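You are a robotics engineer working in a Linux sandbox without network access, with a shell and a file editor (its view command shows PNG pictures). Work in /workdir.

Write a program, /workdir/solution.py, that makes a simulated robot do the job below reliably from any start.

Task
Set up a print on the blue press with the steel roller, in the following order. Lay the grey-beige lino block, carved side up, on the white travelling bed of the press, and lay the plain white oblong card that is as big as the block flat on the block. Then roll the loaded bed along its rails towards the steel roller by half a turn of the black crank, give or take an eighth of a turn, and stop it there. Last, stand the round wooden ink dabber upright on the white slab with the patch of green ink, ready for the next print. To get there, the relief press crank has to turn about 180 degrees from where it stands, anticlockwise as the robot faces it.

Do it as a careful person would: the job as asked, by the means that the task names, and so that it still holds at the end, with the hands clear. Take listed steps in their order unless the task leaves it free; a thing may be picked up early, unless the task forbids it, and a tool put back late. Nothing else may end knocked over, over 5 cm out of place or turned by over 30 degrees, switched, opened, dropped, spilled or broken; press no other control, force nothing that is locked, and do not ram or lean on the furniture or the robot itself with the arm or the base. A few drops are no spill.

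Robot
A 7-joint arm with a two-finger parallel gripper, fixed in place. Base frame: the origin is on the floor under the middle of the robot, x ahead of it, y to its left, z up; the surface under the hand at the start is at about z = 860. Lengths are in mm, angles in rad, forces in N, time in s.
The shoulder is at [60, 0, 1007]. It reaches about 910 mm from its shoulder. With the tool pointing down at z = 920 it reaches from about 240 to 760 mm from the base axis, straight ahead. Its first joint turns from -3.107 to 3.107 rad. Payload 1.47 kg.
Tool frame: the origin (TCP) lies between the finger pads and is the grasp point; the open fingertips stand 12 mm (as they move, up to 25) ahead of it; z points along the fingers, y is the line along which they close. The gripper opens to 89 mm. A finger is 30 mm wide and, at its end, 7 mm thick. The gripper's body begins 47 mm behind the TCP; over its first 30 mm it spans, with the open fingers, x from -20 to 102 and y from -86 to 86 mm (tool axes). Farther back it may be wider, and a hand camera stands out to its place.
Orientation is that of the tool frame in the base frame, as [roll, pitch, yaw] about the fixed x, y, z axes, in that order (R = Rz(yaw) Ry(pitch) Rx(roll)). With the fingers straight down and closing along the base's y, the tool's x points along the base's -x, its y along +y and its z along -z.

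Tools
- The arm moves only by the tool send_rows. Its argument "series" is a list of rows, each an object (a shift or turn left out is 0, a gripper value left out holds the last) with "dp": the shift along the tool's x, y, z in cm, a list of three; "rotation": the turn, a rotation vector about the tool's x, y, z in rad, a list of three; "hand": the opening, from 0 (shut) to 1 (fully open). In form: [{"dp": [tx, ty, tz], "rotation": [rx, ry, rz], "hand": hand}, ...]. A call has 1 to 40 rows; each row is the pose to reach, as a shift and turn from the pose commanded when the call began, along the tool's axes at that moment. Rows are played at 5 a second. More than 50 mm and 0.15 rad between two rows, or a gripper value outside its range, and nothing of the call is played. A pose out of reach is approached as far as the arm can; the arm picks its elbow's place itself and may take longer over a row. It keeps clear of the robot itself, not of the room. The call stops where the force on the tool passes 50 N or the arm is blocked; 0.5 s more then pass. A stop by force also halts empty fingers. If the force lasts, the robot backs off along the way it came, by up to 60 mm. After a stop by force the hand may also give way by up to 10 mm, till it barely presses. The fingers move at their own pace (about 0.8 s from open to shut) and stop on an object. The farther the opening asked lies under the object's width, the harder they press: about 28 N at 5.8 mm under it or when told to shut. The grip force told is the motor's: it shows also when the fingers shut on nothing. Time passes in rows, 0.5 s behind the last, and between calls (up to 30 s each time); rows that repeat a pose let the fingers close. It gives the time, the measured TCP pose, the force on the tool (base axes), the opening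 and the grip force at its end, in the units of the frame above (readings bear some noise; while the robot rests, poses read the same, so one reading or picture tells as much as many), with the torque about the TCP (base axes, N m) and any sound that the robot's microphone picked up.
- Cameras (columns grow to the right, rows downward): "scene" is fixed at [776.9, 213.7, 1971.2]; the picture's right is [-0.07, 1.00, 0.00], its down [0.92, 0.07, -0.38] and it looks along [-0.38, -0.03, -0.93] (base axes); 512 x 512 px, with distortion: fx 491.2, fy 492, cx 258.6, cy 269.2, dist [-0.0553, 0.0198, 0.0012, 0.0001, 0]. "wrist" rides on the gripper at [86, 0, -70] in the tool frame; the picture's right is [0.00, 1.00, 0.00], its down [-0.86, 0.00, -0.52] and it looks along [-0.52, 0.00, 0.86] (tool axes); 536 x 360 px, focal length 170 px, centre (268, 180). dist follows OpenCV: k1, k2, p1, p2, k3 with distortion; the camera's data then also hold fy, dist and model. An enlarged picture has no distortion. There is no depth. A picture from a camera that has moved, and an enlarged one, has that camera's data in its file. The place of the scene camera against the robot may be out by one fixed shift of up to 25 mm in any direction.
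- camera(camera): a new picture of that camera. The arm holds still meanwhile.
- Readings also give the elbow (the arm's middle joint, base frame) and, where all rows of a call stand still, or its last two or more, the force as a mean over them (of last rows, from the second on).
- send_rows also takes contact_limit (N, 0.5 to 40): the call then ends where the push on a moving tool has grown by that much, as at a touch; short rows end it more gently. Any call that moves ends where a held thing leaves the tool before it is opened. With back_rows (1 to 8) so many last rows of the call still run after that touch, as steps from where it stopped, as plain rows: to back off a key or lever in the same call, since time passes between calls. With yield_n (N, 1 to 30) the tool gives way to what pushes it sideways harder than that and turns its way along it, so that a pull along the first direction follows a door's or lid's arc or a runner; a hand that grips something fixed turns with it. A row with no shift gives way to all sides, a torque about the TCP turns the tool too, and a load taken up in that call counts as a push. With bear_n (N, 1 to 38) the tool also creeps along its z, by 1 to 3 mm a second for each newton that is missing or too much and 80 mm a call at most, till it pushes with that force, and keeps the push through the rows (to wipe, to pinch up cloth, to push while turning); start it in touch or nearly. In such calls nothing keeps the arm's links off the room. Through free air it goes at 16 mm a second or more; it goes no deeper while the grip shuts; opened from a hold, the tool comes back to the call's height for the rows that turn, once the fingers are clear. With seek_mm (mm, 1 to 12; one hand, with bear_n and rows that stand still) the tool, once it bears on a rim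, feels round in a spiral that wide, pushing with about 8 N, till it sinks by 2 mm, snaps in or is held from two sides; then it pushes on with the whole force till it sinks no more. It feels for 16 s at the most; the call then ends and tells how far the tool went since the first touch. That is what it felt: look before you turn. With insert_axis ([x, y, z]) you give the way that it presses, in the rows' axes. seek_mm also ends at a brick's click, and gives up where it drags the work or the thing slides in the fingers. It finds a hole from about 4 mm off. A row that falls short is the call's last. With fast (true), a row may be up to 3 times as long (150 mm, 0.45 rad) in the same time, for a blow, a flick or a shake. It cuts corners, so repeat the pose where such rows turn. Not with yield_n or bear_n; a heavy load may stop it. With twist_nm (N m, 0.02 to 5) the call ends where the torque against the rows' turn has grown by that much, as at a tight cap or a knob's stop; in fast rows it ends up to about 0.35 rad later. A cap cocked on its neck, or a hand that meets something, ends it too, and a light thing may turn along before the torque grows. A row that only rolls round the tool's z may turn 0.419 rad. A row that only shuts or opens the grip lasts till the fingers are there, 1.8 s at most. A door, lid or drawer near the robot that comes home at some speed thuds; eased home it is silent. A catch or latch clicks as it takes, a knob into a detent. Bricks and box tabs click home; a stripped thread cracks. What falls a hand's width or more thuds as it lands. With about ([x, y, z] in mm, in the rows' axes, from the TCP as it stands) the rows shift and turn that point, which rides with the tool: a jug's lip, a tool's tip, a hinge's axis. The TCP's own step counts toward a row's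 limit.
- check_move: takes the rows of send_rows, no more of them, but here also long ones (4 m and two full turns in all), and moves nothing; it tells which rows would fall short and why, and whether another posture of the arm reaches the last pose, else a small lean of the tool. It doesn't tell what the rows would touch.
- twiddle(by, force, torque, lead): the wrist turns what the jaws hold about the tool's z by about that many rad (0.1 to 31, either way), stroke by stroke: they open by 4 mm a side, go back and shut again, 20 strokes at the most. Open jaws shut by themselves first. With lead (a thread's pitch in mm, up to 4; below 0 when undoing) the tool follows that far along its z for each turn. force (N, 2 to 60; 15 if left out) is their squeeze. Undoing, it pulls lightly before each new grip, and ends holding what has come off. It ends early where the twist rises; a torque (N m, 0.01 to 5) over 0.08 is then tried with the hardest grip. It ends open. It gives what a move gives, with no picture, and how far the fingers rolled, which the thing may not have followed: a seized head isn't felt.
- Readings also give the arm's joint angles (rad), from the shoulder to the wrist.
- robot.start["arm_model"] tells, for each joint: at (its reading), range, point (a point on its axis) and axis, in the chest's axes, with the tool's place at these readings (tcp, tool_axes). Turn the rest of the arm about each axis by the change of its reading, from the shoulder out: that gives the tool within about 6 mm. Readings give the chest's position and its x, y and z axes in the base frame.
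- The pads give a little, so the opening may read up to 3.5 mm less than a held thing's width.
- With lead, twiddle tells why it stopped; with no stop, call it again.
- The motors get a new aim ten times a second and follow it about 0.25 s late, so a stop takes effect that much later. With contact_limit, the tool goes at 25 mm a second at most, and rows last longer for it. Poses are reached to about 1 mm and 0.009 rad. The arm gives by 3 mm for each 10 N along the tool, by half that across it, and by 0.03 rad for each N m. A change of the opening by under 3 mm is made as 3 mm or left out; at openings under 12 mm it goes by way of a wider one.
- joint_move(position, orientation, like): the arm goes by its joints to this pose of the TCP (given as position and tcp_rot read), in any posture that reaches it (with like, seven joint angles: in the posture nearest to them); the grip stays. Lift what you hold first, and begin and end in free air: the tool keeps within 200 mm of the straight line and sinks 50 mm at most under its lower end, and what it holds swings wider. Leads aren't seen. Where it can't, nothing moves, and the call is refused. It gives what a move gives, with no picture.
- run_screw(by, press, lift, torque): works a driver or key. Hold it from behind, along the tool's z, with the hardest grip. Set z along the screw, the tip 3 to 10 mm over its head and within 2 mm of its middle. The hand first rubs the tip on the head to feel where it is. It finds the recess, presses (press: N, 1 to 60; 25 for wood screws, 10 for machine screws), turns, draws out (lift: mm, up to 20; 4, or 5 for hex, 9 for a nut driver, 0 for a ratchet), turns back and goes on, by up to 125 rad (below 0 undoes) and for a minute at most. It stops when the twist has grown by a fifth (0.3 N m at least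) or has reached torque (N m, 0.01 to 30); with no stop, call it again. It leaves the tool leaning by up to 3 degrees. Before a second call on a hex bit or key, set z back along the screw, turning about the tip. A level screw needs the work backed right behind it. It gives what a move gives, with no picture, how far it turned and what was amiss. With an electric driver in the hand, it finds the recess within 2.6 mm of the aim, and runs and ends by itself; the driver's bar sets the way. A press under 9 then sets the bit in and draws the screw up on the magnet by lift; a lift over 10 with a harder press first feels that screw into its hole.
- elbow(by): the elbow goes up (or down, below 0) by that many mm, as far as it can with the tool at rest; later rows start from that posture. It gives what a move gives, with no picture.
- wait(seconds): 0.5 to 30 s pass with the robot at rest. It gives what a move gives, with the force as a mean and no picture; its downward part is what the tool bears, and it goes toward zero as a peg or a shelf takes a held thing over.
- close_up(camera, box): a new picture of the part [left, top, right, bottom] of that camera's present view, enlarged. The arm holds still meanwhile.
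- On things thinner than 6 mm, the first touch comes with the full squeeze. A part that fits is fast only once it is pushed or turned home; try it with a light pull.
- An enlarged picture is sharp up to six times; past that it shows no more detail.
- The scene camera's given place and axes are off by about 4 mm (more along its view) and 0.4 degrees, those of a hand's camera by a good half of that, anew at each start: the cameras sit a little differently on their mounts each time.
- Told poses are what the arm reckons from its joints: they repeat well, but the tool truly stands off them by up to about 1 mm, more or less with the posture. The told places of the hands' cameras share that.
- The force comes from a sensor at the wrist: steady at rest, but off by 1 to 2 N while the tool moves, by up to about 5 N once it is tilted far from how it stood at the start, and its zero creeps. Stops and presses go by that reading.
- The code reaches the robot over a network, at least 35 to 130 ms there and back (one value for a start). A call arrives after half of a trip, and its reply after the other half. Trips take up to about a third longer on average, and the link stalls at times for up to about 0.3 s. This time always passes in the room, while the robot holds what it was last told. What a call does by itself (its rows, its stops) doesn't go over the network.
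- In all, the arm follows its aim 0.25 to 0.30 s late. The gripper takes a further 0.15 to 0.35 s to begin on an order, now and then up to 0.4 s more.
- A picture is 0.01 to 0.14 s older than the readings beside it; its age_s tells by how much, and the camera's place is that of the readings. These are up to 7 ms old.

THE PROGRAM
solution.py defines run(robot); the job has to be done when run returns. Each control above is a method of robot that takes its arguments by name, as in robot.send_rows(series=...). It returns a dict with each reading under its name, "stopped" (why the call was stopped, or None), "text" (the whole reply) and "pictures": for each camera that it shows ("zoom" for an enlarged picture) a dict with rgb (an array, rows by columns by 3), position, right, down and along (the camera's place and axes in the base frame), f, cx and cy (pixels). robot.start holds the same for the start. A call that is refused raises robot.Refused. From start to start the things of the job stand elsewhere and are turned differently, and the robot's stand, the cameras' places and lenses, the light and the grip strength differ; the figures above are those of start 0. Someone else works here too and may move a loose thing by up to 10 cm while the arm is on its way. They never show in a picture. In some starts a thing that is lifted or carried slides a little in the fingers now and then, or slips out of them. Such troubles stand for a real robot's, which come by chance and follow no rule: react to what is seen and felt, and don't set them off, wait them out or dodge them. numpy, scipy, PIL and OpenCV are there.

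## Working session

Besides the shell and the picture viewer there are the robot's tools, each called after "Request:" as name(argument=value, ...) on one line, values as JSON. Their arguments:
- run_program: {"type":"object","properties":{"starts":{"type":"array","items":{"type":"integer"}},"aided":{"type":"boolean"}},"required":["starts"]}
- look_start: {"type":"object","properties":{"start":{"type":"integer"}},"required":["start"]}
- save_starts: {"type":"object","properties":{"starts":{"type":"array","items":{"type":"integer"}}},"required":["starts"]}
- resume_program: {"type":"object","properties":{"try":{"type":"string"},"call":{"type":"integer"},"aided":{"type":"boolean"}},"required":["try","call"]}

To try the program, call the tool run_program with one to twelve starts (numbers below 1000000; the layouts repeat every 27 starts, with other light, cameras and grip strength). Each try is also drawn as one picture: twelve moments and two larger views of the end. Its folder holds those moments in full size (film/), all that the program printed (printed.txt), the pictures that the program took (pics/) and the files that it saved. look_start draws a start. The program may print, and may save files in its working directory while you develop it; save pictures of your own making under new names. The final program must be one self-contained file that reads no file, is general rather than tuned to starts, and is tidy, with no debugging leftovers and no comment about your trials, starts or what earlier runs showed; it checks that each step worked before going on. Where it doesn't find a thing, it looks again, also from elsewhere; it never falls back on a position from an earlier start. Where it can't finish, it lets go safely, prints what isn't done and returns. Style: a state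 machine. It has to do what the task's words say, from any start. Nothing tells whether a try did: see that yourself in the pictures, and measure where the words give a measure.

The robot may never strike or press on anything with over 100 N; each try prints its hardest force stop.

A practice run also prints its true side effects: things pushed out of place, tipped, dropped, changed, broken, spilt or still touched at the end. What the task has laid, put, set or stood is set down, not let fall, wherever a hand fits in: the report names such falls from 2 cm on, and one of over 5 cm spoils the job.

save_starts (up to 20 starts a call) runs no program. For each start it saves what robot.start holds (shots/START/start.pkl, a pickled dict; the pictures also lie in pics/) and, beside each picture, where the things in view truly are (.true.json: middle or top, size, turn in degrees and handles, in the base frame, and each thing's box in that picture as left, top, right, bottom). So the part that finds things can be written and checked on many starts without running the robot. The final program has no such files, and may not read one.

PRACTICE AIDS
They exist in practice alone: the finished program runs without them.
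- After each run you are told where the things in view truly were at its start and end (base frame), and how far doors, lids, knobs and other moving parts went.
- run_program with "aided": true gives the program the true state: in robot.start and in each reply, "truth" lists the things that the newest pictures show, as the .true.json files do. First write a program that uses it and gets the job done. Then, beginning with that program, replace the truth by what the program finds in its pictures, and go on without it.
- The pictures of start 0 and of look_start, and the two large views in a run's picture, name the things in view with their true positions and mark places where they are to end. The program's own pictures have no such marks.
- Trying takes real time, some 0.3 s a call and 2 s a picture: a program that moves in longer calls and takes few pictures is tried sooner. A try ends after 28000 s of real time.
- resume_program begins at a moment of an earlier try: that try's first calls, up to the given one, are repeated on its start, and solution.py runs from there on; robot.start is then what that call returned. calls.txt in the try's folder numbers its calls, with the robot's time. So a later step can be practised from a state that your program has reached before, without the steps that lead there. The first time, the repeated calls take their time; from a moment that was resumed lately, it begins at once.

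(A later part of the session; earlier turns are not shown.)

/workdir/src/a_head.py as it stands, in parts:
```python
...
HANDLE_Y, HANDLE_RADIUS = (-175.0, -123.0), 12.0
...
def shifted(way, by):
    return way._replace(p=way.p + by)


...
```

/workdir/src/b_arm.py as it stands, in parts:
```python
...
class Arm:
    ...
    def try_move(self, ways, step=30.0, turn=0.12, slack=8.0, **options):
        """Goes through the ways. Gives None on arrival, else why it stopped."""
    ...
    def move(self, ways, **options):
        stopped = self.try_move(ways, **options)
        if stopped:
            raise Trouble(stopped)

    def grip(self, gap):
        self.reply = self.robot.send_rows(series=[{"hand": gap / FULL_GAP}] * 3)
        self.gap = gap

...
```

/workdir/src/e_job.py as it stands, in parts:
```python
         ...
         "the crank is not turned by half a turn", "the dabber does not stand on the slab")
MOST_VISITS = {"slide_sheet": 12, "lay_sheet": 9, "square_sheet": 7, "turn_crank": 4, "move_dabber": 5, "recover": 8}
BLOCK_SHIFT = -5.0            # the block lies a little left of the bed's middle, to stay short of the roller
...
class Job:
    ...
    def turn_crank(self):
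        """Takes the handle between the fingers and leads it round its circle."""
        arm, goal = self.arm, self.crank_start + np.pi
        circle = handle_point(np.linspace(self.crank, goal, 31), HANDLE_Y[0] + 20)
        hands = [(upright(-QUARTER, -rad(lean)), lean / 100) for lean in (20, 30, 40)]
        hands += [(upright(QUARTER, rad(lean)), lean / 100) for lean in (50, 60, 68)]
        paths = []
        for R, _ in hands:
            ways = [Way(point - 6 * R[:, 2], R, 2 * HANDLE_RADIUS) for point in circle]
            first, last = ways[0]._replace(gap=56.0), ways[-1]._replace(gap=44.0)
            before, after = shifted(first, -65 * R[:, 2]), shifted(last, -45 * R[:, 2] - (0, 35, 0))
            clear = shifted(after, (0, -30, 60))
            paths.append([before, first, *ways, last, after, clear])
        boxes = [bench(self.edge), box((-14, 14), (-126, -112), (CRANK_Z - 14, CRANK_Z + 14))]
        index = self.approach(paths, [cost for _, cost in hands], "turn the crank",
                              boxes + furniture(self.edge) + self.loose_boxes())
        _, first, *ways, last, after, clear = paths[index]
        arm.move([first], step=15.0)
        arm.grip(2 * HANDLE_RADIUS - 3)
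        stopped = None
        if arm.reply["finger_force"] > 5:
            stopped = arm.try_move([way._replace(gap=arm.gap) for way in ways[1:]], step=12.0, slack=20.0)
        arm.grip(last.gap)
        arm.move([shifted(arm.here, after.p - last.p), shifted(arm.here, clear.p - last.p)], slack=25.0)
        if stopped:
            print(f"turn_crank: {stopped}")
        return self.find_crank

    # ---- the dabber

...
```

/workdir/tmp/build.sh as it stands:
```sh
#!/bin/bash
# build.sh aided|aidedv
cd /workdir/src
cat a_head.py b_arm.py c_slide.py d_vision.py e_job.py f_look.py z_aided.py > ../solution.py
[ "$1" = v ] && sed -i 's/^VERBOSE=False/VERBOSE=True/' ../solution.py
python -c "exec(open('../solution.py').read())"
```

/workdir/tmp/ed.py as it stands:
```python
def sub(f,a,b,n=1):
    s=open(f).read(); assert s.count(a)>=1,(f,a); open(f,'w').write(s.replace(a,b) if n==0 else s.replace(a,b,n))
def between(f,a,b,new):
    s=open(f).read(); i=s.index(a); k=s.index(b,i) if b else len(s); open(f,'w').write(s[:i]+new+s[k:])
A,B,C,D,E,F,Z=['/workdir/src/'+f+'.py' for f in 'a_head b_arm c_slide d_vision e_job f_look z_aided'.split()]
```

```bash
cd /workdir; ls runs | tail -20; for d in runs/022*; do echo == $d; grep -E -A6 "turn_crank" $d/log.txt | grep -E "grip|move t|crank |approach" | cut -c1-170; done
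```

```text
019_start1096
019_start1099
019_start1102
020_start1107
020_start1110
020_start1112
020_start1126
021_start1107
022_start1108
022_start1109
022_start1111
022_start1113
022_start1114
022_start1115
022_start1116
022_start1117
022_start1118
022_start1119
022_start1120
022_start1121
== runs/022_start1108
-> turn_crank (step 2, t=222)
   approach 1/6 q [ 0.1  0.2 -0.1  1.6  0.4  1.1  2.2]
   grip 21 23.1 16.3
   grip 44 43.9 0.1
-> find_crank (step 2, t=244)
  crank 176 bed -76.7 frame err [-0.5 -0.3] 0.0 true crank 176.9
== runs/022_start1109
-> turn_crank (step 2, t=199)
   approach 1/6 q [0.1 0.2 0.  1.5 0.4 1.  2.4]
   grip 21 23.1 15.8
   move t=216 [ -25.4 -156.9  894.5] err [-26.5   1.1  -5.7] f [ 0.2 -1.6  4.8] gap 22.9 stopped in row 28: the held thing left the tool; the command
   grip 44 43.7 0.0
-> find_crank (step 2, t=220)
  crank 161 bed -83.7 frame err [ 0.  -1.6] -0.5 true crank 163.6
-> turn_crank (step 2, t=228)
   approach 1/6 q [0.2 0.2 0.  2.  0.5 0.6 2.2]
   grip 21 22.4 16.3
   grip 44 43.7 0.1
-> find_crank (step 2, t=249)
  crank 178 bed -75.7 frame err [ 0.  -1.6] -0.5 true crank 179.5
== runs/022_start1111
-> turn_crank (step 2, t=185)
   approach 1/6 q [ 0.8 -0.2  0.1  1.9  0.4  1.   2.2]
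   grip 21 23.2 18.8
   grip 44 43.5 0.1
-> find_crank (step 2, t=206)
  crank 174 bed -77.4 frame err [0.7 0.3] -0.0 true crank 175.9
== runs/022_start1113
-> turn_crank (step 2, t=175)
   approach 1/6 q [-0.1 -0.2  0.   2.   0.4  1.1  2.2]
   grip 21 23.2 16.4
   move t=190 [ -56.3 -156.8  908.7] err [-55.9   1.2   8.5] f [2.8 0.6 1. ] gap 23.2 stopped in row 25: the held thing left the tool; the command
   grip 44 43.9 0.0
-> find_crank (step 2, t=194)
  crank 139 bed -95.3 frame err [-1.6  0.9] 0.0 true crank 139.7
-> turn_crank (step 2, t=203)
   approach 1/6 q [ 0.1 -0.3 -0.   2.4  0.6  0.6  2. ]
   grip 21 22.8 15.9
   grip 44 43.9 0.1
-> find_crank (step 2, t=225)
  crank 178 bed -76.2 frame err [-1.6  0.9] 0.0 true crank 178.6
== runs/022_start1114
-> turn_crank (step 2, t=185)
   approach 1/6 q [-0.1 -0.2  0.   2.   0.4  1.1  2.2]
   grip 21 23.2 16.5
   grip 44 44.1 0.1
-> find_crank (step 2, t=208)
  crank 178 bed -75.2 frame err [1.  1.7] 0.1 true crank 178.6
== runs/022_start1115
-> turn_crank (step 2, t=210)
   approach 1/6 q [ 0.2  0.2 -0.   1.6  0.4  1.   2.4]
   grip 21 23.2 16.3
   move t=227 [ -31.4 -156.3  899.2] err [-31.    1.7  -1. ] f [-0.7 -0.4  0.1] gap 22.9 stopped in row 27: the held thing left the tool; the command
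   grip 44 43.5 0.0
-> find_crank (step 2, t=231)
  crank 158 bed -85.2 frame err [-1.4  1.4] 0.2 true crank 158.8
-> turn_crank (step 2, t=239)
   approach 1/6 q [0.2 0.2 0.  2.  0.5 0.6 2.2]
   grip 21 22.9 16.4
   grip 44 44.1 0.0
-> find_crank (step 2, t=262)
  crank 177 bed -76.0 frame err [-1.4  1.4] 0.2 true crank 178.0
== runs/022_start1116
-> turn_crank (step 2, t=239)
   approach 1/6 q [ 0.3 -0.1 -0.1  1.8  0.3  1.   2.4]
   grip 21 23.2 16.7
   grip 44 43.5 0.0
-> find_crank (step 2, t=261)
  crank 175 bed -76.9 frame err [-0.7  1.3] 0.2 true crank 176.3
== runs/022_start1117
-> turn_crank (step 2, t=213)
   approach 1/6 q [ 0.3 -0.2 -0.   1.9  0.3  0.9  2.5]
   grip 21 23.1 4.5
   grip 44 44.1 0.2
-> find_crank (step 2, t=230)
  crank -1 bed -162.9 frame err [0.4 0.7] 0.1 true crank -0.0
-> turn_crank (step 2, t=236)
   approach 1/6 q [ 0.3 -0.2 -0.   1.9  0.3  0.9  2.5]
   grip 21 23.1 5.8
   move t=255 [ -56.2 -158.6  915.1] err [-54.3  -0.6  14.9] f [0.9 0.4 1.1] gap 22.5 stopped in row 24: the held thing left the tool; the command
   grip 44 43.5 0.1
-> find_crank (step 2, t=259)
  crank 138 bed -95.6 frame err [0.4 0.7] 0.1 true crank 137.6
-> turn_crank (step 2, t=267)
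   approach 1/6 q [-0.2 -0.2  0.6  2.3  0.6  0.5  2.4]
   grip 21 22.5 2.5
   grip 44 43.5 0.1
-> find_crank (step 2, t=286)
  crank 138 bed -95.8 frame err [0.4 0.7] 0.1 true crank 137.2
-> turn_crank (step 2, t=293)
   approach 1/6 q [-0.1 -0.2  0.6  2.3  0.6  0.5  2.4]
   grip 21 22.5 3.5
   grip 44 43.5 0.1
-> find_crank (step 2, t=308)
  crank 137 bed -96.1 frame err [0.4 0.7] 0.1 true crank 136.9
-> turn_crank (step 2, t=316)
   grip 89 88.8 0.0
Not finished (too many tries): the crank is not turned by half a turn; the dabber does not stand on the slab.
== runs/022_start1118
-> turn_crank (step 2, t=206)
   approach 1/6 q [0.  0.1 0.  1.6 0.4 1.1 2.2]
   grip 21 23.2 16.7
   grip 44 43.5 0.0
-> find_crank (step 2, t=227)
  crank 177 bed -76.0 frame err [0.1 0.5] 0.1 true crank 178.2
== runs/022_start1119
-> turn_crank (step 2, t=237)
   approach 0/6 q [ 0.2  0.3 -0.1  1.2  0.2  1.3  2.5]
   grip 21 23.1 19.8
   grip 44 43.5 0.1
-> find_crank (step 2, t=259)
  crank 177 bed -76.9 frame err [-1.1 -0.7] -0.1 true crank 178.2
== runs/022_start1120
-> turn_crank (step 2, t=292)
   approach 2/6 q [ 0.4 -0.5 -0.   2.3  0.4  0.7  2.4]
   grip 21 23.2 17.2
   grip 44 43.9 0.1
-> find_crank (step 2, t=314)
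  crank 179 bed -75.6 frame err [0.1 0.5] -0.1 true crank 180.2
== runs/022_start1121
-> turn_crank (step 2, t=234)
   approach 4/6 q [ 1.1 -0.4 -0.3  2.6  0.4 -0.1 -0.6]
   grip 21 23.3 17.6
   move t=248 [ -59.1 -159.   907.4] err [-58.4   1.2   9.4] f [0.2 0.1 0.9] gap 22.1 stopped in row 25: the held thing left the tool; the command
   grip 44 43.9 0.1
-> find_crank (step 2, t=252)
  crank 135 bed -96.5 frame err [0.1 1.4] 0.0 true crank 135.6
-> turn_crank (step 2, t=259)
   approach 4/6 q [ 0.9  0.  -0.2  2.7 -0.  -0.7  0. ]
   grip 21 22.3 18.6
   grip 44 43.7 0.1
-> find_crank (step 2, t=279)
  crank 173 bed -77.5 frame err [0.1 1.4] 0.0 true crank 174.3
```

```bash
cd /workdir; cat > tmp/e1.py <<'EOF'
exec(open('/workdir/tmp/ed.py').read())
between(E,'''        arm.grip(2 * HANDLE_RADIUS - 3)
''','''        return self.find_crank

    # ---- the dabber''','''        arm.grip(2 * HANDLE_RADIUS - 4)
        for arc in (ways[1:11], ways[11:21], ways[21:]):
            in_hand = arm.reply["finger_gap"] > arm.gap + 1.2
            if not in_hand or arm.try_move([way._replace(gap=arm.gap) for way in arc], step=12.0, slack=20.0):
                break
        arm.grip(last.gap)
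        arm.move([shifted(arm.here, after.p - last.p), shifted(arm.here, clear.p - last.p)], slack=25.0)
''')
sub(E,'"turn_crank": 4','"turn_crank": 6')
EOF
python tmp/e1.py; bash tmp/build.sh
```

```text
(no output)
```

Request:
run_program(starts=[1117,1122,1123,1124,1125,1127,1128,1129,1130,1131,1132,1133], aided=true)

```text
start 1117: the program ran to its end; ended at 298 s after 169 calls; force stops 0; side effects: none; picture: runs/023_start1117/film.png
truly, at the start (base frame, mm): lino block middle [516.0, 144.0, 863.0], turned 41.0 degrees; relief press bed top top [578.0, 440.0, 946.0], turned -45.0 degrees; printing card middle [396.0, 212.0, 860.0], turned -44.0 degrees; relief press crank middle [687.0, 319.0, 984.0], turned to 0.0 degrees (shut 0.0, open 667.0); ink dabber middle [261.0, 340.0, 907.0], turned -156.0 degrees; ink slab middle [721.0, -1.0, 864.0], turned -176.0 degrees; relief press bed middle [578.0, 440.0, 940.0], slid to 0.0 (shut 0.0, open 326.0)
truly, at the end (base frame, mm): relief press bed top top [639.0, 379.0, 946.0], turned -45.0 degrees; printing card middle [635.0, 383.0, 953.0], turned -47.0 degrees; relief press crank middle [687.0, 319.0, 976.0], turned to 176.4 degrees (shut 0.0, open 667.0); ink dabber middle [720.0, -2.0, 915.0], turned -151.0 degrees; ink slab middle [721.0, -1.0, 864.0], turned -176.0 degrees; cosmos blossom middle [813.0, -219.0, 862.0], turned 45.0 degrees; flower press screw middle [969.0, -149.0, 1033.0], turned to 0.0 degrees (shut 0.0, open 1440.0); cosmos blossom middle [863.0, -269.0, 862.0], turned 45.0 degrees; flower press platen middle [969.0, -149.0, 926.0], slid to 0.0 (shut 0.0, open 33.0)
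truly, parts that move: relief press crank turns from 0 (shut) to 667 (open) degrees: 0 at the start, 0 to 176.4 on the way, 176.4 at the end; relief press bed slides from 0 (shut) to 326 (open) mm: 0 at the start, 0 to 86.2 on the way, 86.2 at the end; tenth drying rack leaf turns from 0 (shut) to 40 (open) degrees: -0 at the start, -0 to -0 on the way, -0 at the end; ninth drying rack leaf turns from 0 (shut) to 40 (open) degrees: -0 at the start, -0 to -0 on the way, -0 at the end; eighth drying rack leaf turns from 0 (shut) to 40 (open) degrees: -0 at the start, -0 to -0 on the way, -0 at the end; flower press platen slides from 0 (shut) to 33 (open) mm: 0 at the start, 0 to 0 on the way, 0 at the end; lino drawer slides from 0 (shut) to 416 (open) mm: 0 at the start, 0 to 0 on the way, 0 at the end; seventh drying rack leaf turns from 0 (shut) to 40 (open) degrees: -0 at the start, -0 to -0 on the way, -0 at the end
Done: the block and the card lie on the bed, the crank is turned and the dabber stands on the ink.
{'slide_1': 2, 'lay_sh1': 2}

start 1122: the program ran to its end; ended at 519 s after 308 calls; force stops 0; side effects: none; picture: runs/023_start1122/film.png
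truly, at the start (base frame, mm): lino block middle [434.0, -294.0, 863.0], turned -95.0 degrees; relief press bed top top [670.0, -97.0, 946.0], turned -90.0 degrees; printing card middle [380.0, -130.0, 860.0], turned -89.0 degrees; relief press crank middle [662.0, -260.0, 984.0], turned to 0.0 degrees (shut 0.0, open 667.0); ink dabber middle [495.0, -106.0, 907.0], turned 19.0 degrees; ink slab middle [372.0, -468.0, 864.0], turned 174.0 degrees
truly, at the end (base frame, mm): lino block middle [659.0, -181.0, 949.0], turned -92.0 degrees; relief press bed top top [670.0, -184.0, 946.0], turned -90.0 degrees; printing card middle [658.0, -186.0, 953.0], turned -92.0 degrees; relief press crank middle [662.0, -260.0, 976.0], turned to 179.0 degrees (shut 0.0, open 667.0); ink dabber middle [370.0, -467.0, 915.0], turned -3.0 degrees; ink slab middle [372.0, -468.0, 864.0], turned 174.0 degrees; cosmos blossom middle [370.0, -730.0, 862.0], turned 0.0 degrees; flower press screw middle [530.0, -790.0, 1033.0], turned to 0.0 degrees (shut 0.0, open 1440.0)
truly, parts that move: relief press crank turns from 0 (shut) to 667 (open) degrees: 0 at the start, 0 to 179 on the way, 179 at the end; relief press bed slides from 0 (shut) to 326 (open) mm: 0 at the start, 0 to 87.5 on the way, 87.5 at the end; tenth drying rack leaf turns from 0 (shut) to 40 (open) degrees: -0 at the start, -0 to -0 on the way, -0 at the end; ninth drying rack leaf turns from 0 (shut) to 40 (open) degrees: -0 at the start, -0 to -0 on the way, -0 at the end; eighth drying rack leaf turns from 0 (shut) to 40 (open) degrees: -0 at the start, -0 to -0 on the way, -0 at the end; lino drawer slides from 0 (shut) to 416 (open) mm: 0 at the start, 0 to 0 on the way, 0 at the end; seventh drying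 rack leaf turns from 0 (shut) to 40 (open) degrees: -0 at the start, -0 to -0 on the way, -0 at the end; card drawer slides from 0 (shut) to 416 (open) mm: 0 at the start, 0 to 0 on the way, 0 at the end
Done: the block and the card lie on the bed, the crank is turned and the dabber stands on the ink.
{'slide_0': 3, 'slide_1': 3, 'square1': 5, 'move_d3': 2}

start 1123: the program ran to its end; ended at 294 s after 168 calls; force stops 0; side effects: none; picture: runs/023_start1123/film.png
truly, at the start (base frame, mm): lino block middle [372.0, 422.0, 863.0], turned 12.0 degrees; relief press bed top top [147.0, 670.0, 946.0], turned 0.0 degrees; printing card middle [180.0, 380.0, 860.0], turned 1.0 degrees; relief press crank middle [310.0, 662.0, 984.0], turned to 0.0 degrees (shut 0.0, open 667.0); ink dabber middle [59.0, 530.0, 907.0], turned -18.0 degrees; ink slab middle [558.0, 398.0, 864.0], turned 80.0 degrees
truly, at the end (base frame, mm): lino block middle [228.0, 673.0, 949.0], turned 0.0 degrees; relief press bed top top [233.0, 670.0, 946.0], turned 0.0 degrees; printing card middle [229.0, 671.0, 953.0], turned -1.0 degrees; relief press crank middle [309.0, 662.0, 976.0], turned to 176.2 degrees (shut 0.0, open 667.0); ink dabber middle [558.0, 398.0, 915.0], turned -26.0 degrees; ink slab middle [558.0, 398.0, 864.0], turned 80.0 degrees; cosmos blossom middle [780.0, 370.0, 862.0], turned 90.0 degrees; flower press screw middle [840.0, 530.0, 1033.0], turned to 0.0 degrees (shut 0.0, open 1440.0)
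truly, parts that move: relief press crank turns from 0 (shut) to 667 (open) degrees: 0 at the start, 0 to 176.2 on the way, 176.2 at the end; relief press bed slides from 0 (shut) to 326 (open) mm: 0 at the start, 0 to 86.1 on the way, 86.1 at the end; tenth drying rack leaf turns from 0 (shut) to 40 (open) degrees: -0 at the start, -0 to -0 on the way, -0 at the end; ninth drying rack leaf turns from 0 (shut) to 40 (open) degrees: -0 at the start, -0 to -0 on the way, -0 at the end; eighth drying rack leaf turns from 0 (shut) to 40 (open) degrees: -0 at the start, -0 to -0 on the way, -0 at the end; lino drawer slides from 0 (shut) to 416 (open) mm: 0 at the start, 0 to 0 on the way, 0 at the end; card drawer slides from 0 (shut) to 416 (open) mm: 0 at the start, 0 to 0 on the way, 0 at the end; seventh drying rack leaf turns from 0 (shut) to 40 (open) degrees: -0 at the start, -0 to -0 on the way, -0 at the end
Done: the block and the card lie on the bed, the crank is turned and the dabber stands on the ink.
{'slide_1': 2}

start 1124: the program ran to its end; ended at 416 s after 240 calls; force stops 0; side effects: none; picture: runs/023_start1124/film.png
truly, at the start (base frame, mm): lino block middle [586.0, 33.0, 863.0], turned -142.0 degrees; relief press bed top top [613.0, 405.0, 946.0], turned -45.0 degrees; printing card middle [431.0, 177.0, 860.0], turned -44.0 degrees; relief press crank middle [722.0, 284.0, 984.0], turned to 0.0 degrees (shut 0.0, open 667.0); ink dabber middle [413.0, 385.0, 907.0], turned -24.0 degrees; ink slab middle [692.0, -81.0, 864.0], turned 125.0 degrees
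truly, at the end (base frame, mm): lino block middle [672.0, 345.0, 949.0], turned 136.0 degrees; relief press bed top top [675.0, 344.0, 946.0], turned -45.0 degrees; printing card middle [671.0, 344.0, 953.0], turned -45.0 degrees; relief press crank middle [722.0, 284.0, 976.0], turned to 177.7 degrees (shut 0.0, open 667.0); ink dabber middle [690.0, -81.0, 915.0], turned -27.0 degrees; ink slab middle [692.0, -81.0, 864.0], turned 125.0 degrees; cosmos blossom middle [848.0, -255.0, 862.0], turned 45.0 degrees
truly, parts that move: relief press crank turns from 0 (shut) to 667 (open) degrees: 0 at the start, 0 to 177.7 on the way, 177.7 at the end; relief press bed slides from 0 (shut) to 326 (open) mm: 0 at the start, 0 to 86.8 on the way, 86.8 at the end; tenth drying rack leaf turns from 0 (shut) to 40 (open) degrees: -0 at the start, -0 to -0 on the way, -0 at the end; ninth drying rack leaf turns from 0 (shut) to 40 (open) degrees: -0 at the start, -0 to -0 on the way, -0 at the end; eighth drying rack leaf turns from 0 (shut) to 40 (open) degrees: -0 at the start, -0 to -0 on the way, -0 at the end; lino drawer slides from 0 (shut) to 416 (open) mm: 0 at the start, 0 to 0 on the way, 0 at the end; seventh drying rack leaf turns from 0 (shut) to 40 (open) degrees: -0 at the start, -0 to -0 on the way, -0 at the end; card drawer slides from 0 (shut) to 416 (open) mm: 0 at the start, 0 to 0 on the way, 0 at the end
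Done: the block and the card lie on the bed, the crank is turned and the dabber stands on the ink.
{'slide_0': 2, 'square1': 5}

start 1125: the program ran to its end; ended at 327 s after 187 calls; force stops 0; side effects: none; picture: runs/023_start1125/film.png
truly, at the start (base frame, mm): lino block middle [303.0, -214.0, 863.0], turned -86.0 degrees; relief press bed top top [620.0, -47.0, 946.0], turned -90.0 degrees; printing card middle [330.0, -80.0, 860.0], turned -89.0 degrees; relief press crank middle [612.0, -210.0, 984.0], turned to 0.0 degrees (shut 0.0, open 667.0); ink dabber middle [438.0, 25.0, 907.0], turned -1.0 degrees; ink slab middle [360.0, -553.0, 864.0], turned -159.0 degrees; relief press bed middle [620.0, -47.0, 940.0], slid to 0.0 (shut 0.0, open 326.0); ink pot middle [745.0, -201.0, 1447.0], turned -74.0 degrees; ink pot middle [745.0, -130.0, 1447.0], turned -101.0 degrees; ink pot middle [745.0, -273.0, 1447.0], turned -105.0 degrees; ink pot middle [745.0, -343.0, 1447.0], turned -87.0 degrees; ink pot middle [747.0, -59.0, 1447.0], turned -72.0 degrees
truly, at the end (base frame, mm): lino block middle [619.0, -130.0, 949.0], turned -91.0 degrees; relief press bed top top [620.0, -135.0, 946.0], turned -90.0 degrees; printing card middle [618.0, -134.0, 953.0], turned -92.0 degrees; relief press crank middle [612.0, -210.0, 976.0], turned to 179.2 degrees (shut 0.0, open 667.0); ink dabber middle [360.0, -553.0, 915.0], turned -13.0 degrees; ink slab middle [360.0, -553.0, 864.0], turned -159.0 degrees; cosmos blossom middle [320.0, -680.0, 862.0], turned 0.0 degrees; flower press screw middle [480.0, -740.0, 1033.0], turned to 0.0 degrees (shut 0.0, open 1440.0); cosmos blossom middle [320.0, -750.0, 862.0], turned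 0.0 degrees; flower press platen middle [480.0, -740.0, 926.0], slid to 0.0 (shut 0.0, open 33.0)
truly, parts that move: relief press crank turns from 0 (shut) to 667 (open) degrees: 0 at the start, 0 to 179.2 on the way, 179.2 at the end; relief press bed slides from 0 (shut) to 326 (open) mm: 0 at the start, 0 to 87.6 on the way, 87.6 at the end; tenth drying rack leaf turns from 0 (shut) to 40 (open) degrees: -0 at the start, -0 to -0 on the way, -0 at the end; ninth drying rack leaf turns from 0 (shut) to 40 (open) degrees: -0 at the start, -0 to -0 on the way, -0 at the end; eighth drying rack leaf turns from 0 (shut) to 40 (open) degrees: -0 at the start, -0 to -0 on the way, -0 at the end; flower press screw turns from 0 (shut) to 1440 (open) degrees: 0 at the start, 0 to 0 on the way, 0 at the end; lino drawer slides from 0 (shut) to 416 (open) mm: 0 at the start, 0 to 0 on the way, 0 at the end; seventh drying rack leaf turns from 0 (shut) to 40 (open) degrees: -0 at the start, -0 to -0 on the way, -0 at the end
Done: the block and the card lie on the bed, the crank is turned and the dabber stands on the ink.
{'slide_1': 3}

start 1127: the program ran to its end; ended at 395 s after 226 calls; force stops 0; side effects: none; picture: runs/023_start1127/film.png
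truly, at the start (base frame, mm): lino block middle [510.0, 8.0, 863.0], turned -144.0 degrees; relief press bed top top [578.0, 370.0, 946.0], turned -45.0 degrees; printing card middle [396.0, 141.0, 860.0], turned -44.0 degrees; relief press crank middle [687.0, 249.0, 984.0], turned to 0.0 degrees (shut 0.0, open 667.0); ink dabber middle [356.0, 394.0, 907.0], turned 123.0 degrees; ink slab middle [661.0, -118.0, 864.0], turned 163.0 degrees
truly, at the end (base frame, mm): lino block middle [635.0, 312.0, 949.0], turned 134.0 degrees; relief press bed top top [638.0, 309.0, 946.0], turned -45.0 degrees; printing card middle [635.0, 311.0, 953.0], turned -46.0 degrees; relief press crank middle [687.0, 249.0, 976.0], turned to 175.2 degrees (shut 0.0, open 667.0); ink dabber middle [660.0, -118.0, 915.0], turned 41.0 degrees; ink slab middle [661.0, -118.0, 864.0], turned 163.0 degrees; cosmos blossom middle [813.0, -290.0, 862.0], turned 45.0 degrees; flower press screw middle [969.0, -219.0, 1033.0], turned to 0.0 degrees (shut 0.0, open 1440.0)
truly, parts that move: relief press crank turns from 0 (shut) to 667 (open) degrees: 0 at the start, 0 to 175.2 on the way, 175.2 at the end; relief press bed slides from 0 (shut) to 326 (open) mm: 0 at the start, 0 to 85.6 on the way, 85.6 at the end; tenth drying rack leaf turns from 0 (shut) to 40 (open) degrees: -0 at the start, -0 to -0 on the way, -0 at the end; ninth drying rack leaf turns from 0 (shut) to 40 (open) degrees: -0 at the start, -0 to -0 on the way, -0 at the end; eighth drying rack leaf turns from 0 (shut) to 40 (open) degrees: -0 at the start, -0 to -0 on the way, -0 at the end; flower press platen slides from 0 (shut) to 33 (open) mm: 0 at the start, 0 to 0 on the way, 0 at the end; flower press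 screw turns from 0 (shut) to 1440 (open) degrees: 0 at the start, 0 to 0 on the way, 0 at the end; lino drawer slides from 0 (shut) to 416 (open) mm: 0 at the start, 0 to 0 on the way, 0 at the end
Done: the block and the card lie on the bed, the crank is turned and the dabber stands on the ink.
{'slide_1': 4, 'lay_sh1': 4, 'square1': 2}

start 1128: the program ran to its end; ended at 323 s after 186 calls; force stops 0; side effects: none; picture: runs/023_start1128/film.png
truly, at the start (base frame, mm): lino block middle [535.0, 33.0, 863.0], turned -131.0 degrees; relief press bed top top [613.0, 334.0, 946.0], turned -45.0 degrees; printing card middle [431.0, 106.0, 860.0], turned -44.0 degrees; relief press crank middle [722.0, 213.0, 984.0], turned to 0.0 degrees (shut 0.0, open 667.0); ink dabber middle [419.0, 380.0, 907.0], turned -107.0 degrees; ink slab middle [783.0, -149.0, 864.0], turned -70.0 degrees
truly, at the end (base frame, mm): lino block middle [672.0, 279.0, 949.0], turned 135.0 degrees; relief press bed top top [675.0, 273.0, 946.0], turned -45.0 degrees; printing card middle [673.0, 276.0, 953.0], turned -46.0 degrees; relief press crank middle [722.0, 213.0, 976.0], turned to 178.4 degrees (shut 0.0, open 667.0); ink dabber middle [784.0, -148.0, 915.0], turned 106.0 degrees; ink slab middle [783.0, -149.0, 864.0], turned -70.0 degrees; cosmos blossom middle [848.0, -325.0, 862.0], turned 45.0 degrees
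truly, parts that move: relief press crank turns from 0 (shut) to 667 (open) degrees: 0 at the start, 0 to 178.4 on the way, 178.4 at the end; relief press bed slides from 0 (shut) to 326 (open) mm: 0 at the start, 0 to 87.2 on the way, 87.2 at the end; lino drawer slides from 0 (shut) to 416 (open) mm: 0 at the start, 0 to 0 on the way, 0 at the end; tenth drying rack leaf turns from 0 (shut) to 40 (open) degrees: -0 at the start, -0 to -0 on the way, -0 at the end; ninth drying rack leaf turns from 0 (shut) to 40 (open) degrees: -0 at the start, -0 to -0 on the way, -0 at the end; eighth drying rack leaf turns from 0 (shut) to 40 (open) degrees: -0 at the start, -0 to -0 on the way, -0 at the end; flower press platen slides from 0 (shut) to 33 (open) mm: 0 at the start, 0 to 0 on the way, 0 at the end; flower press screw turns from 0 (shut) to 1440 (open) degrees: 0 at the start, 0 to 0 on the way, 0 at the end
move_dabber: no way for the arm to move the dabber
Done: the block and the card lie on the bed, the crank is turned and the dabber stands on the ink.
{'slide_1': 2, 'move_d3': 2}

start 1129: the program ran to its end; ended at 309 s after 168 calls; force stops 0; side effects: none; picture: runs/023_start1129/film.png
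truly, at the start (base frame, mm): lino block middle [566.0, 42.0, 863.0], turned 45.0 degrees; relief press bed top top [648.0, 370.0, 946.0], turned -45.0 degrees; printing card middle [467.0, 141.0, 860.0], turned -44.0 degrees; relief press crank middle [758.0, 248.0, 984.0], turned to 0.0 degrees (shut 0.0, open 667.0); ink dabber middle [423.0, 290.0, 907.0], turned -71.0 degrees; ink slab middle [809.0, -214.0, 864.0], turned 110.0 degrees
truly, at the end (base frame, mm): lino block middle [711.0, 308.0, 949.0], turned -46.0 degrees; relief press bed top top [711.0, 307.0, 946.0], turned -45.0 degrees; printing card middle [710.0, 308.0, 953.0], turned -48.0 degrees; relief press crank middle [758.0, 248.0, 976.0], turned to 181.4 degrees (shut 0.0, open 667.0); ink dabber middle [808.0, -214.0, 915.0], turned -81.0 degrees; ink slab middle [809.0, -214.0, 864.0], turned 110.0 degrees; cosmos blossom middle [884.0, -290.0, 862.0], turned 45.0 degrees
truly, parts that move: relief press crank turns from 0 (shut) to 667 (open) degrees: 0 at the start, 0 to 181.4 on the way, 181.4 at the end; relief press bed slides from 0 (shut) to 326 (open) mm: 0 at the start, 0 to 88.6 on the way, 88.6 at the end; lino drawer slides from 0 (shut) to 416 (open) mm: 0 at the start, 0 to 0 on the way, 0 at the end; tenth drying rack leaf turns from 0 (shut) to 40 (open) degrees: -0 at the start, -0 to -0 on the way, -0 at the end; ninth drying rack leaf turns from 0 (shut) to 40 (open) degrees: -0 at the start, -0 to -0 on the way, -0 at the end; eighth drying rack leaf turns from 0 (shut) to 40 (open) degrees: -0 at the start, -0 to -0 on the way, -0 at the end; seventh drying rack leaf turns from 0 (shut) to 40 (open) degrees: -0 at the start, -0 to -0 on the way, -0 at the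 end; flower press platen slides from 0 (shut) to 33 (open) mm: 0 at the start, 0 to 0 on the way, 0 at the end
Done: the block and the card lie on the bed, the crank is turned and the dabber stands on the ink.
{}

start 1130: the program ran to its end; ended at 417 s after 243 calls; force stops 0; side effects: none; picture: runs/023_start1130/film.png
truly, at the start (base frame, mm): lino block middle [480.0, 128.0, 863.0], turned -45.0 degrees; relief press bed top top [542.0, 476.0, 946.0], turned -45.0 degrees; printing card middle [361.0, 247.0, 860.0], turned -44.0 degrees; relief press crank middle [652.0, 355.0, 984.0], turned to 0.0 degrees (shut 0.0, open 667.0); ink dabber middle [249.0, 321.0, 907.0], turned 70.0 degrees; ink slab middle [639.0, -72.0, 864.0], turned 75.0 degrees
truly, at the end (base frame, mm): lino block middle [600.0, 419.0, 949.0], turned -45.0 degrees; relief press bed top top [605.0, 414.0, 946.0], turned -45.0 degrees; printing card middle [599.0, 420.0, 953.0], turned -45.0 degrees; relief press crank middle [652.0, 355.0, 976.0], turned to 179.6 degrees (shut 0.0, open 667.0); ink dabber middle [636.0, -73.0, 915.0], turned 66.0 degrees; ink slab middle [639.0, -72.0, 864.0], turned 75.0 degrees; cosmos blossom middle [778.0, -184.0, 862.0], turned 45.0 degrees; flower press screw middle [933.0, -113.0, 1033.0], turned to 0.0 degrees (shut 0.0, open 1440.0); cosmos blossom middle [827.0, -234.0, 862.0], turned 45.0 degrees; flower press platen middle [933.0, -113.0, 926.0], slid to 0.0 (shut 0.0, open 33.0)
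truly, parts that move: relief press crank turns from 0 (shut) to 667 (open) degrees: 0 at the start, 0 to 179.6 on the way, 179.6 at the end; relief press bed slides from 0 (shut) to 326 (open) mm: 0 at the start, 0 to 87.8 on the way, 87.8 at the end; tenth drying rack leaf turns from 0 (shut) to 40 (open) degrees: -0 at the start, -0 to -0 on the way, -0 at the end; ninth drying rack leaf turns from 0 (shut) to 40 (open) degrees: -0 at the start, -0 to -0 on the way, -0 at the end; eighth drying rack leaf turns from 0 (shut) to 40 (open) degrees: -0 at the start, -0 to -0 on the way, -0 at the end; lino drawer slides from 0 (shut) to 416 (open) mm: 0 at the start, 0 to 0 on the way, 0 at the end; seventh drying rack leaf turns from 0 (shut) to 40 (open) degrees: -0 at the start, -0 to -0 on the way, -0 at the end; card drawer slides from 0 (shut) to 416 (open) mm: 0 at the start, 0 to 0 on the way, 0 at the end
Done: the block and the card lie on the bed, the crank is turned and the dabber stands on the ink.
{'slide_1': 3, 'square1': 2, 'move_d3': 2}

start 1131: the program ran to its end; ended at 276 s after 153 calls; force stops 0; side effects: none; picture: runs/023_start1131/film.png
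truly, at the start (base frame, mm): lino block middle [527.0, 10.0, 863.0], turned -170.0 degrees; relief press bed top top [578.0, 299.0, 946.0], turned -45.0 degrees; printing card middle [396.0, 71.0, 860.0], turned -44.0 degrees; relief press crank middle [687.0, 178.0, 984.0], turned to 0.0 degrees (shut 0.0, open 667.0); ink dabber middle [339.0, 259.0, 907.0], turned 117.0 degrees; ink slab middle [745.0, -151.0, 864.0], turned 36.0 degrees; relief press bed middle [578.0, 299.0, 940.0], slid to 0.0 (shut 0.0, open 326.0)
truly, at the end (base frame, mm): lino block middle [636.0, 242.0, 949.0], turned 134.0 degrees; relief press bed top top [639.0, 238.0, 946.0], turned -45.0 degrees; printing card middle [635.0, 240.0, 953.0], turned -47.0 degrees; relief press crank middle [687.0, 178.0, 976.0], turned to 177.2 degrees (shut 0.0, open 667.0); ink dabber middle [744.0, -151.0, 915.0], turned 75.0 degrees; ink slab middle [745.0, -151.0, 864.0], turned 36.0 degrees; cosmos blossom middle [813.0, -361.0, 862.0], turned 45.0 degrees
truly, parts that move: relief press crank turns from 0 (shut) to 667 (open) degrees: 0 at the start, 0 to 177.2 on the way, 177.2 at the end; relief press bed slides from 0 (shut) to 326 (open) mm: 0 at the start, 0 to 86.6 on the way, 86.6 at the end; lino drawer slides from 0 (shut) to 416 (open) mm: 0 at the start, 0 to 0 on the way, 0 at the end; tenth drying rack leaf turns from 0 (shut) to 40 (open) degrees: -0 at the start, -0 to -0 on the way, -0 at the end; ninth drying rack leaf turns from 0 (shut) to 40 (open) degrees: -0 at the start, -0 to -0 on the way, -0 at the end; eighth drying rack leaf turns from 0 (shut) to 40 (open) degrees: -0 at the start, -0 to -0 on the way, -0 at the end; card drawer slides from 0 (shut)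 to 416 (open) mm: 0 at the start, 0 to 0 on the way, 0 at the end; seventh drying rack leaf turns from 0 (shut) to 40 (open) degrees: -0 at the start, -0 to -0 on the way, -0 at the end
Done: the block and the card lie on the bed, the crank is turned and the dabber stands on the ink.
{}

start 1132: the program ran to its end; ended at 336 s after 186 calls; force stops 0; side effects: none; picture: runs/023_start1132/film.png
truly, at the start (base frame, mm): lino block middle [414.0, -292.0, 863.0], turned -105.0 degrees; relief press bed top top [620.0, -97.0, 946.0], turned -90.0 degrees; printing card middle [330.0, -130.0, 860.0], turned -89.0 degrees; relief press crank middle [612.0, -260.0, 984.0], turned to 0.0 degrees (shut 0.0, open 667.0); ink dabber middle [383.0, 6.0, 907.0], turned 138.0 degrees; ink slab middle [329.0, -498.0, 864.0], turned -63.0 degrees
truly, at the end (base frame, mm): lino block middle [623.0, -180.0, 949.0], turned -92.0 degrees; relief press bed top top [620.0, -185.0, 946.0], turned -90.0 degrees; printing card middle [622.0, -182.0, 953.0], turned -92.0 degrees; relief press crank middle [612.0, -260.0, 976.0], turned to 180.8 degrees (shut 0.0, open 667.0); ink dabber middle [328.0, -498.0, 915.0], turned 126.0 degrees; ink slab middle [329.0, -498.0, 864.0], turned -63.0 degrees; cosmos blossom middle [320.0, -730.0, 862.0], turned 0.0 degrees; flower press screw middle [480.0, -790.0, 1033.0], turned to 0.0 degrees (shut 0.0, open 1440.0); cosmos blossom middle [320.0, -800.0, 862.0], turned 0.0 degrees; flower press platen middle [480.0, -790.0, 926.0], slid to 0.0 (shut 0.0, open 33.0)
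truly, parts that move: relief press crank turns from 0 (shut) to 667 (open) degrees: 0 at the start, 0 to 180.8 on the way, 180.8 at the end; relief press bed slides from 0 (shut) to 326 (open) mm: 0 at the start, 0 to 88.4 on the way, 88.4 at the end; tenth drying rack leaf turns from 0 (shut) to 40 (open) degrees: -0 at the start, -0 to -0 on the way, -0 at the end; ninth drying rack leaf turns from 0 (shut) to 40 (open) degrees: -0 at the start, -0 to -0 on the way, -0 at the end; eighth drying rack leaf turns from 0 (shut) to 40 (open) degrees: -0 at the start, -0 to -0 on the way, -0 at the end; lino drawer slides from 0 (shut) to 416 (open) mm: 0 at the start, 0 to 0 on the way, 0 at the end; seventh drying rack leaf turns from 0 (shut) to 40 (open) degrees: -0 at the start, -0 to -0 on the way, -0 at the end; card drawer slides from 0 (shut) to 416 (open) mm: 0 at the start, 0 to 0 on the way, 0 at the end
Done: the block and the card lie on the bed, the crank is turned and the dabber stands on the ink.
{'slide_0': 2, 'slide_1': 2}

start 1133: the program ran to its end; ended at 367 s after 211 calls; force stops 0; side effects: none; picture: runs/023_start1133/film.png
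truly, at the start (base frame, mm): lino block middle [464.0, -13.0, 863.0], turned -93.0 degrees; relief press bed top top [670.0, 253.0, 946.0], turned -90.0 degrees; printing card middle [380.0, 220.0, 860.0], turned -89.0 degrees; relief press crank middle [662.0, 90.0, 984.0], turned to 0.0 degrees (shut 0.0, open 667.0); ink dabber middle [494.0, 403.0, 907.0], turned -121.0 degrees; ink slab middle [374.0, -215.0, 864.0], turned -135.0 degrees
truly, at the end (base frame, mm): lino block middle [670.0, 168.0, 949.0], turned -88.0 degrees; relief press bed top top [670.0, 163.0, 946.0], turned -90.0 degrees; printing card middle [669.0, 167.0, 953.0], turned -88.0 degrees; relief press crank middle [662.0, 90.0, 976.0], turned to 184.0 degrees (shut 0.0, open 667.0); ink dabber middle [372.0, -216.0, 915.0], turned -176.0 degrees; ink slab middle [374.0, -215.0, 864.0], turned -135.0 degrees; cosmos blossom middle [370.0, -380.0, 862.0], turned 0.0 degrees; flower press screw middle [530.0, -440.0, 1033.0], turned to 0.0 degrees (shut 0.0, open 1440.0); cosmos blossom middle [370.0, -450.0, 862.0], turned 0.0 degrees; flower press platen middle [530.0, -440.0, 926.0], slid to 0.0 (shut 0.0, open 33.0)
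truly, parts that move: relief press crank turns from 0 (shut) to 667 (open) degrees: 0 at the start, 0 to 184 on the way, 184 at the end; relief press bed slides from 0 (shut) to 326 (open) mm: 0 at the start, 0 to 90 on the way, 90 at the end; tenth drying rack leaf turns from 0 (shut) to 40 (open) degrees: -0 at the start, -0 to -0 on the way, -0 at the end; ninth drying rack leaf turns from 0 (shut) to 40 (open) degrees: -0 at the start, -0 to -0 on the way, -0 at the end; flower press screw turns from 0 (shut) to 1440 (open) degrees: 0 at the start, 0 to 0 on the way, 0 at the end; flower press platen slides from 0 (shut) to 33 (open) mm: 0 at the start, 0 to 0 on the way, 0 at the end; lino drawer slides from 0 (shut) to 416 (open) mm: 0 at the start, 0 to 0 on the way, 0 at the end; card drawer slides from 0 (shut) to 416 (open) mm: 0 at the start, 0 to 0 on the way, 0 at the end
Done: the block and the card lie on the bed, the crank is turned and the dabber stands on the ink.
{'slide_0': 4, 'slide_1': 2, 'lay_sh1': 2}
```

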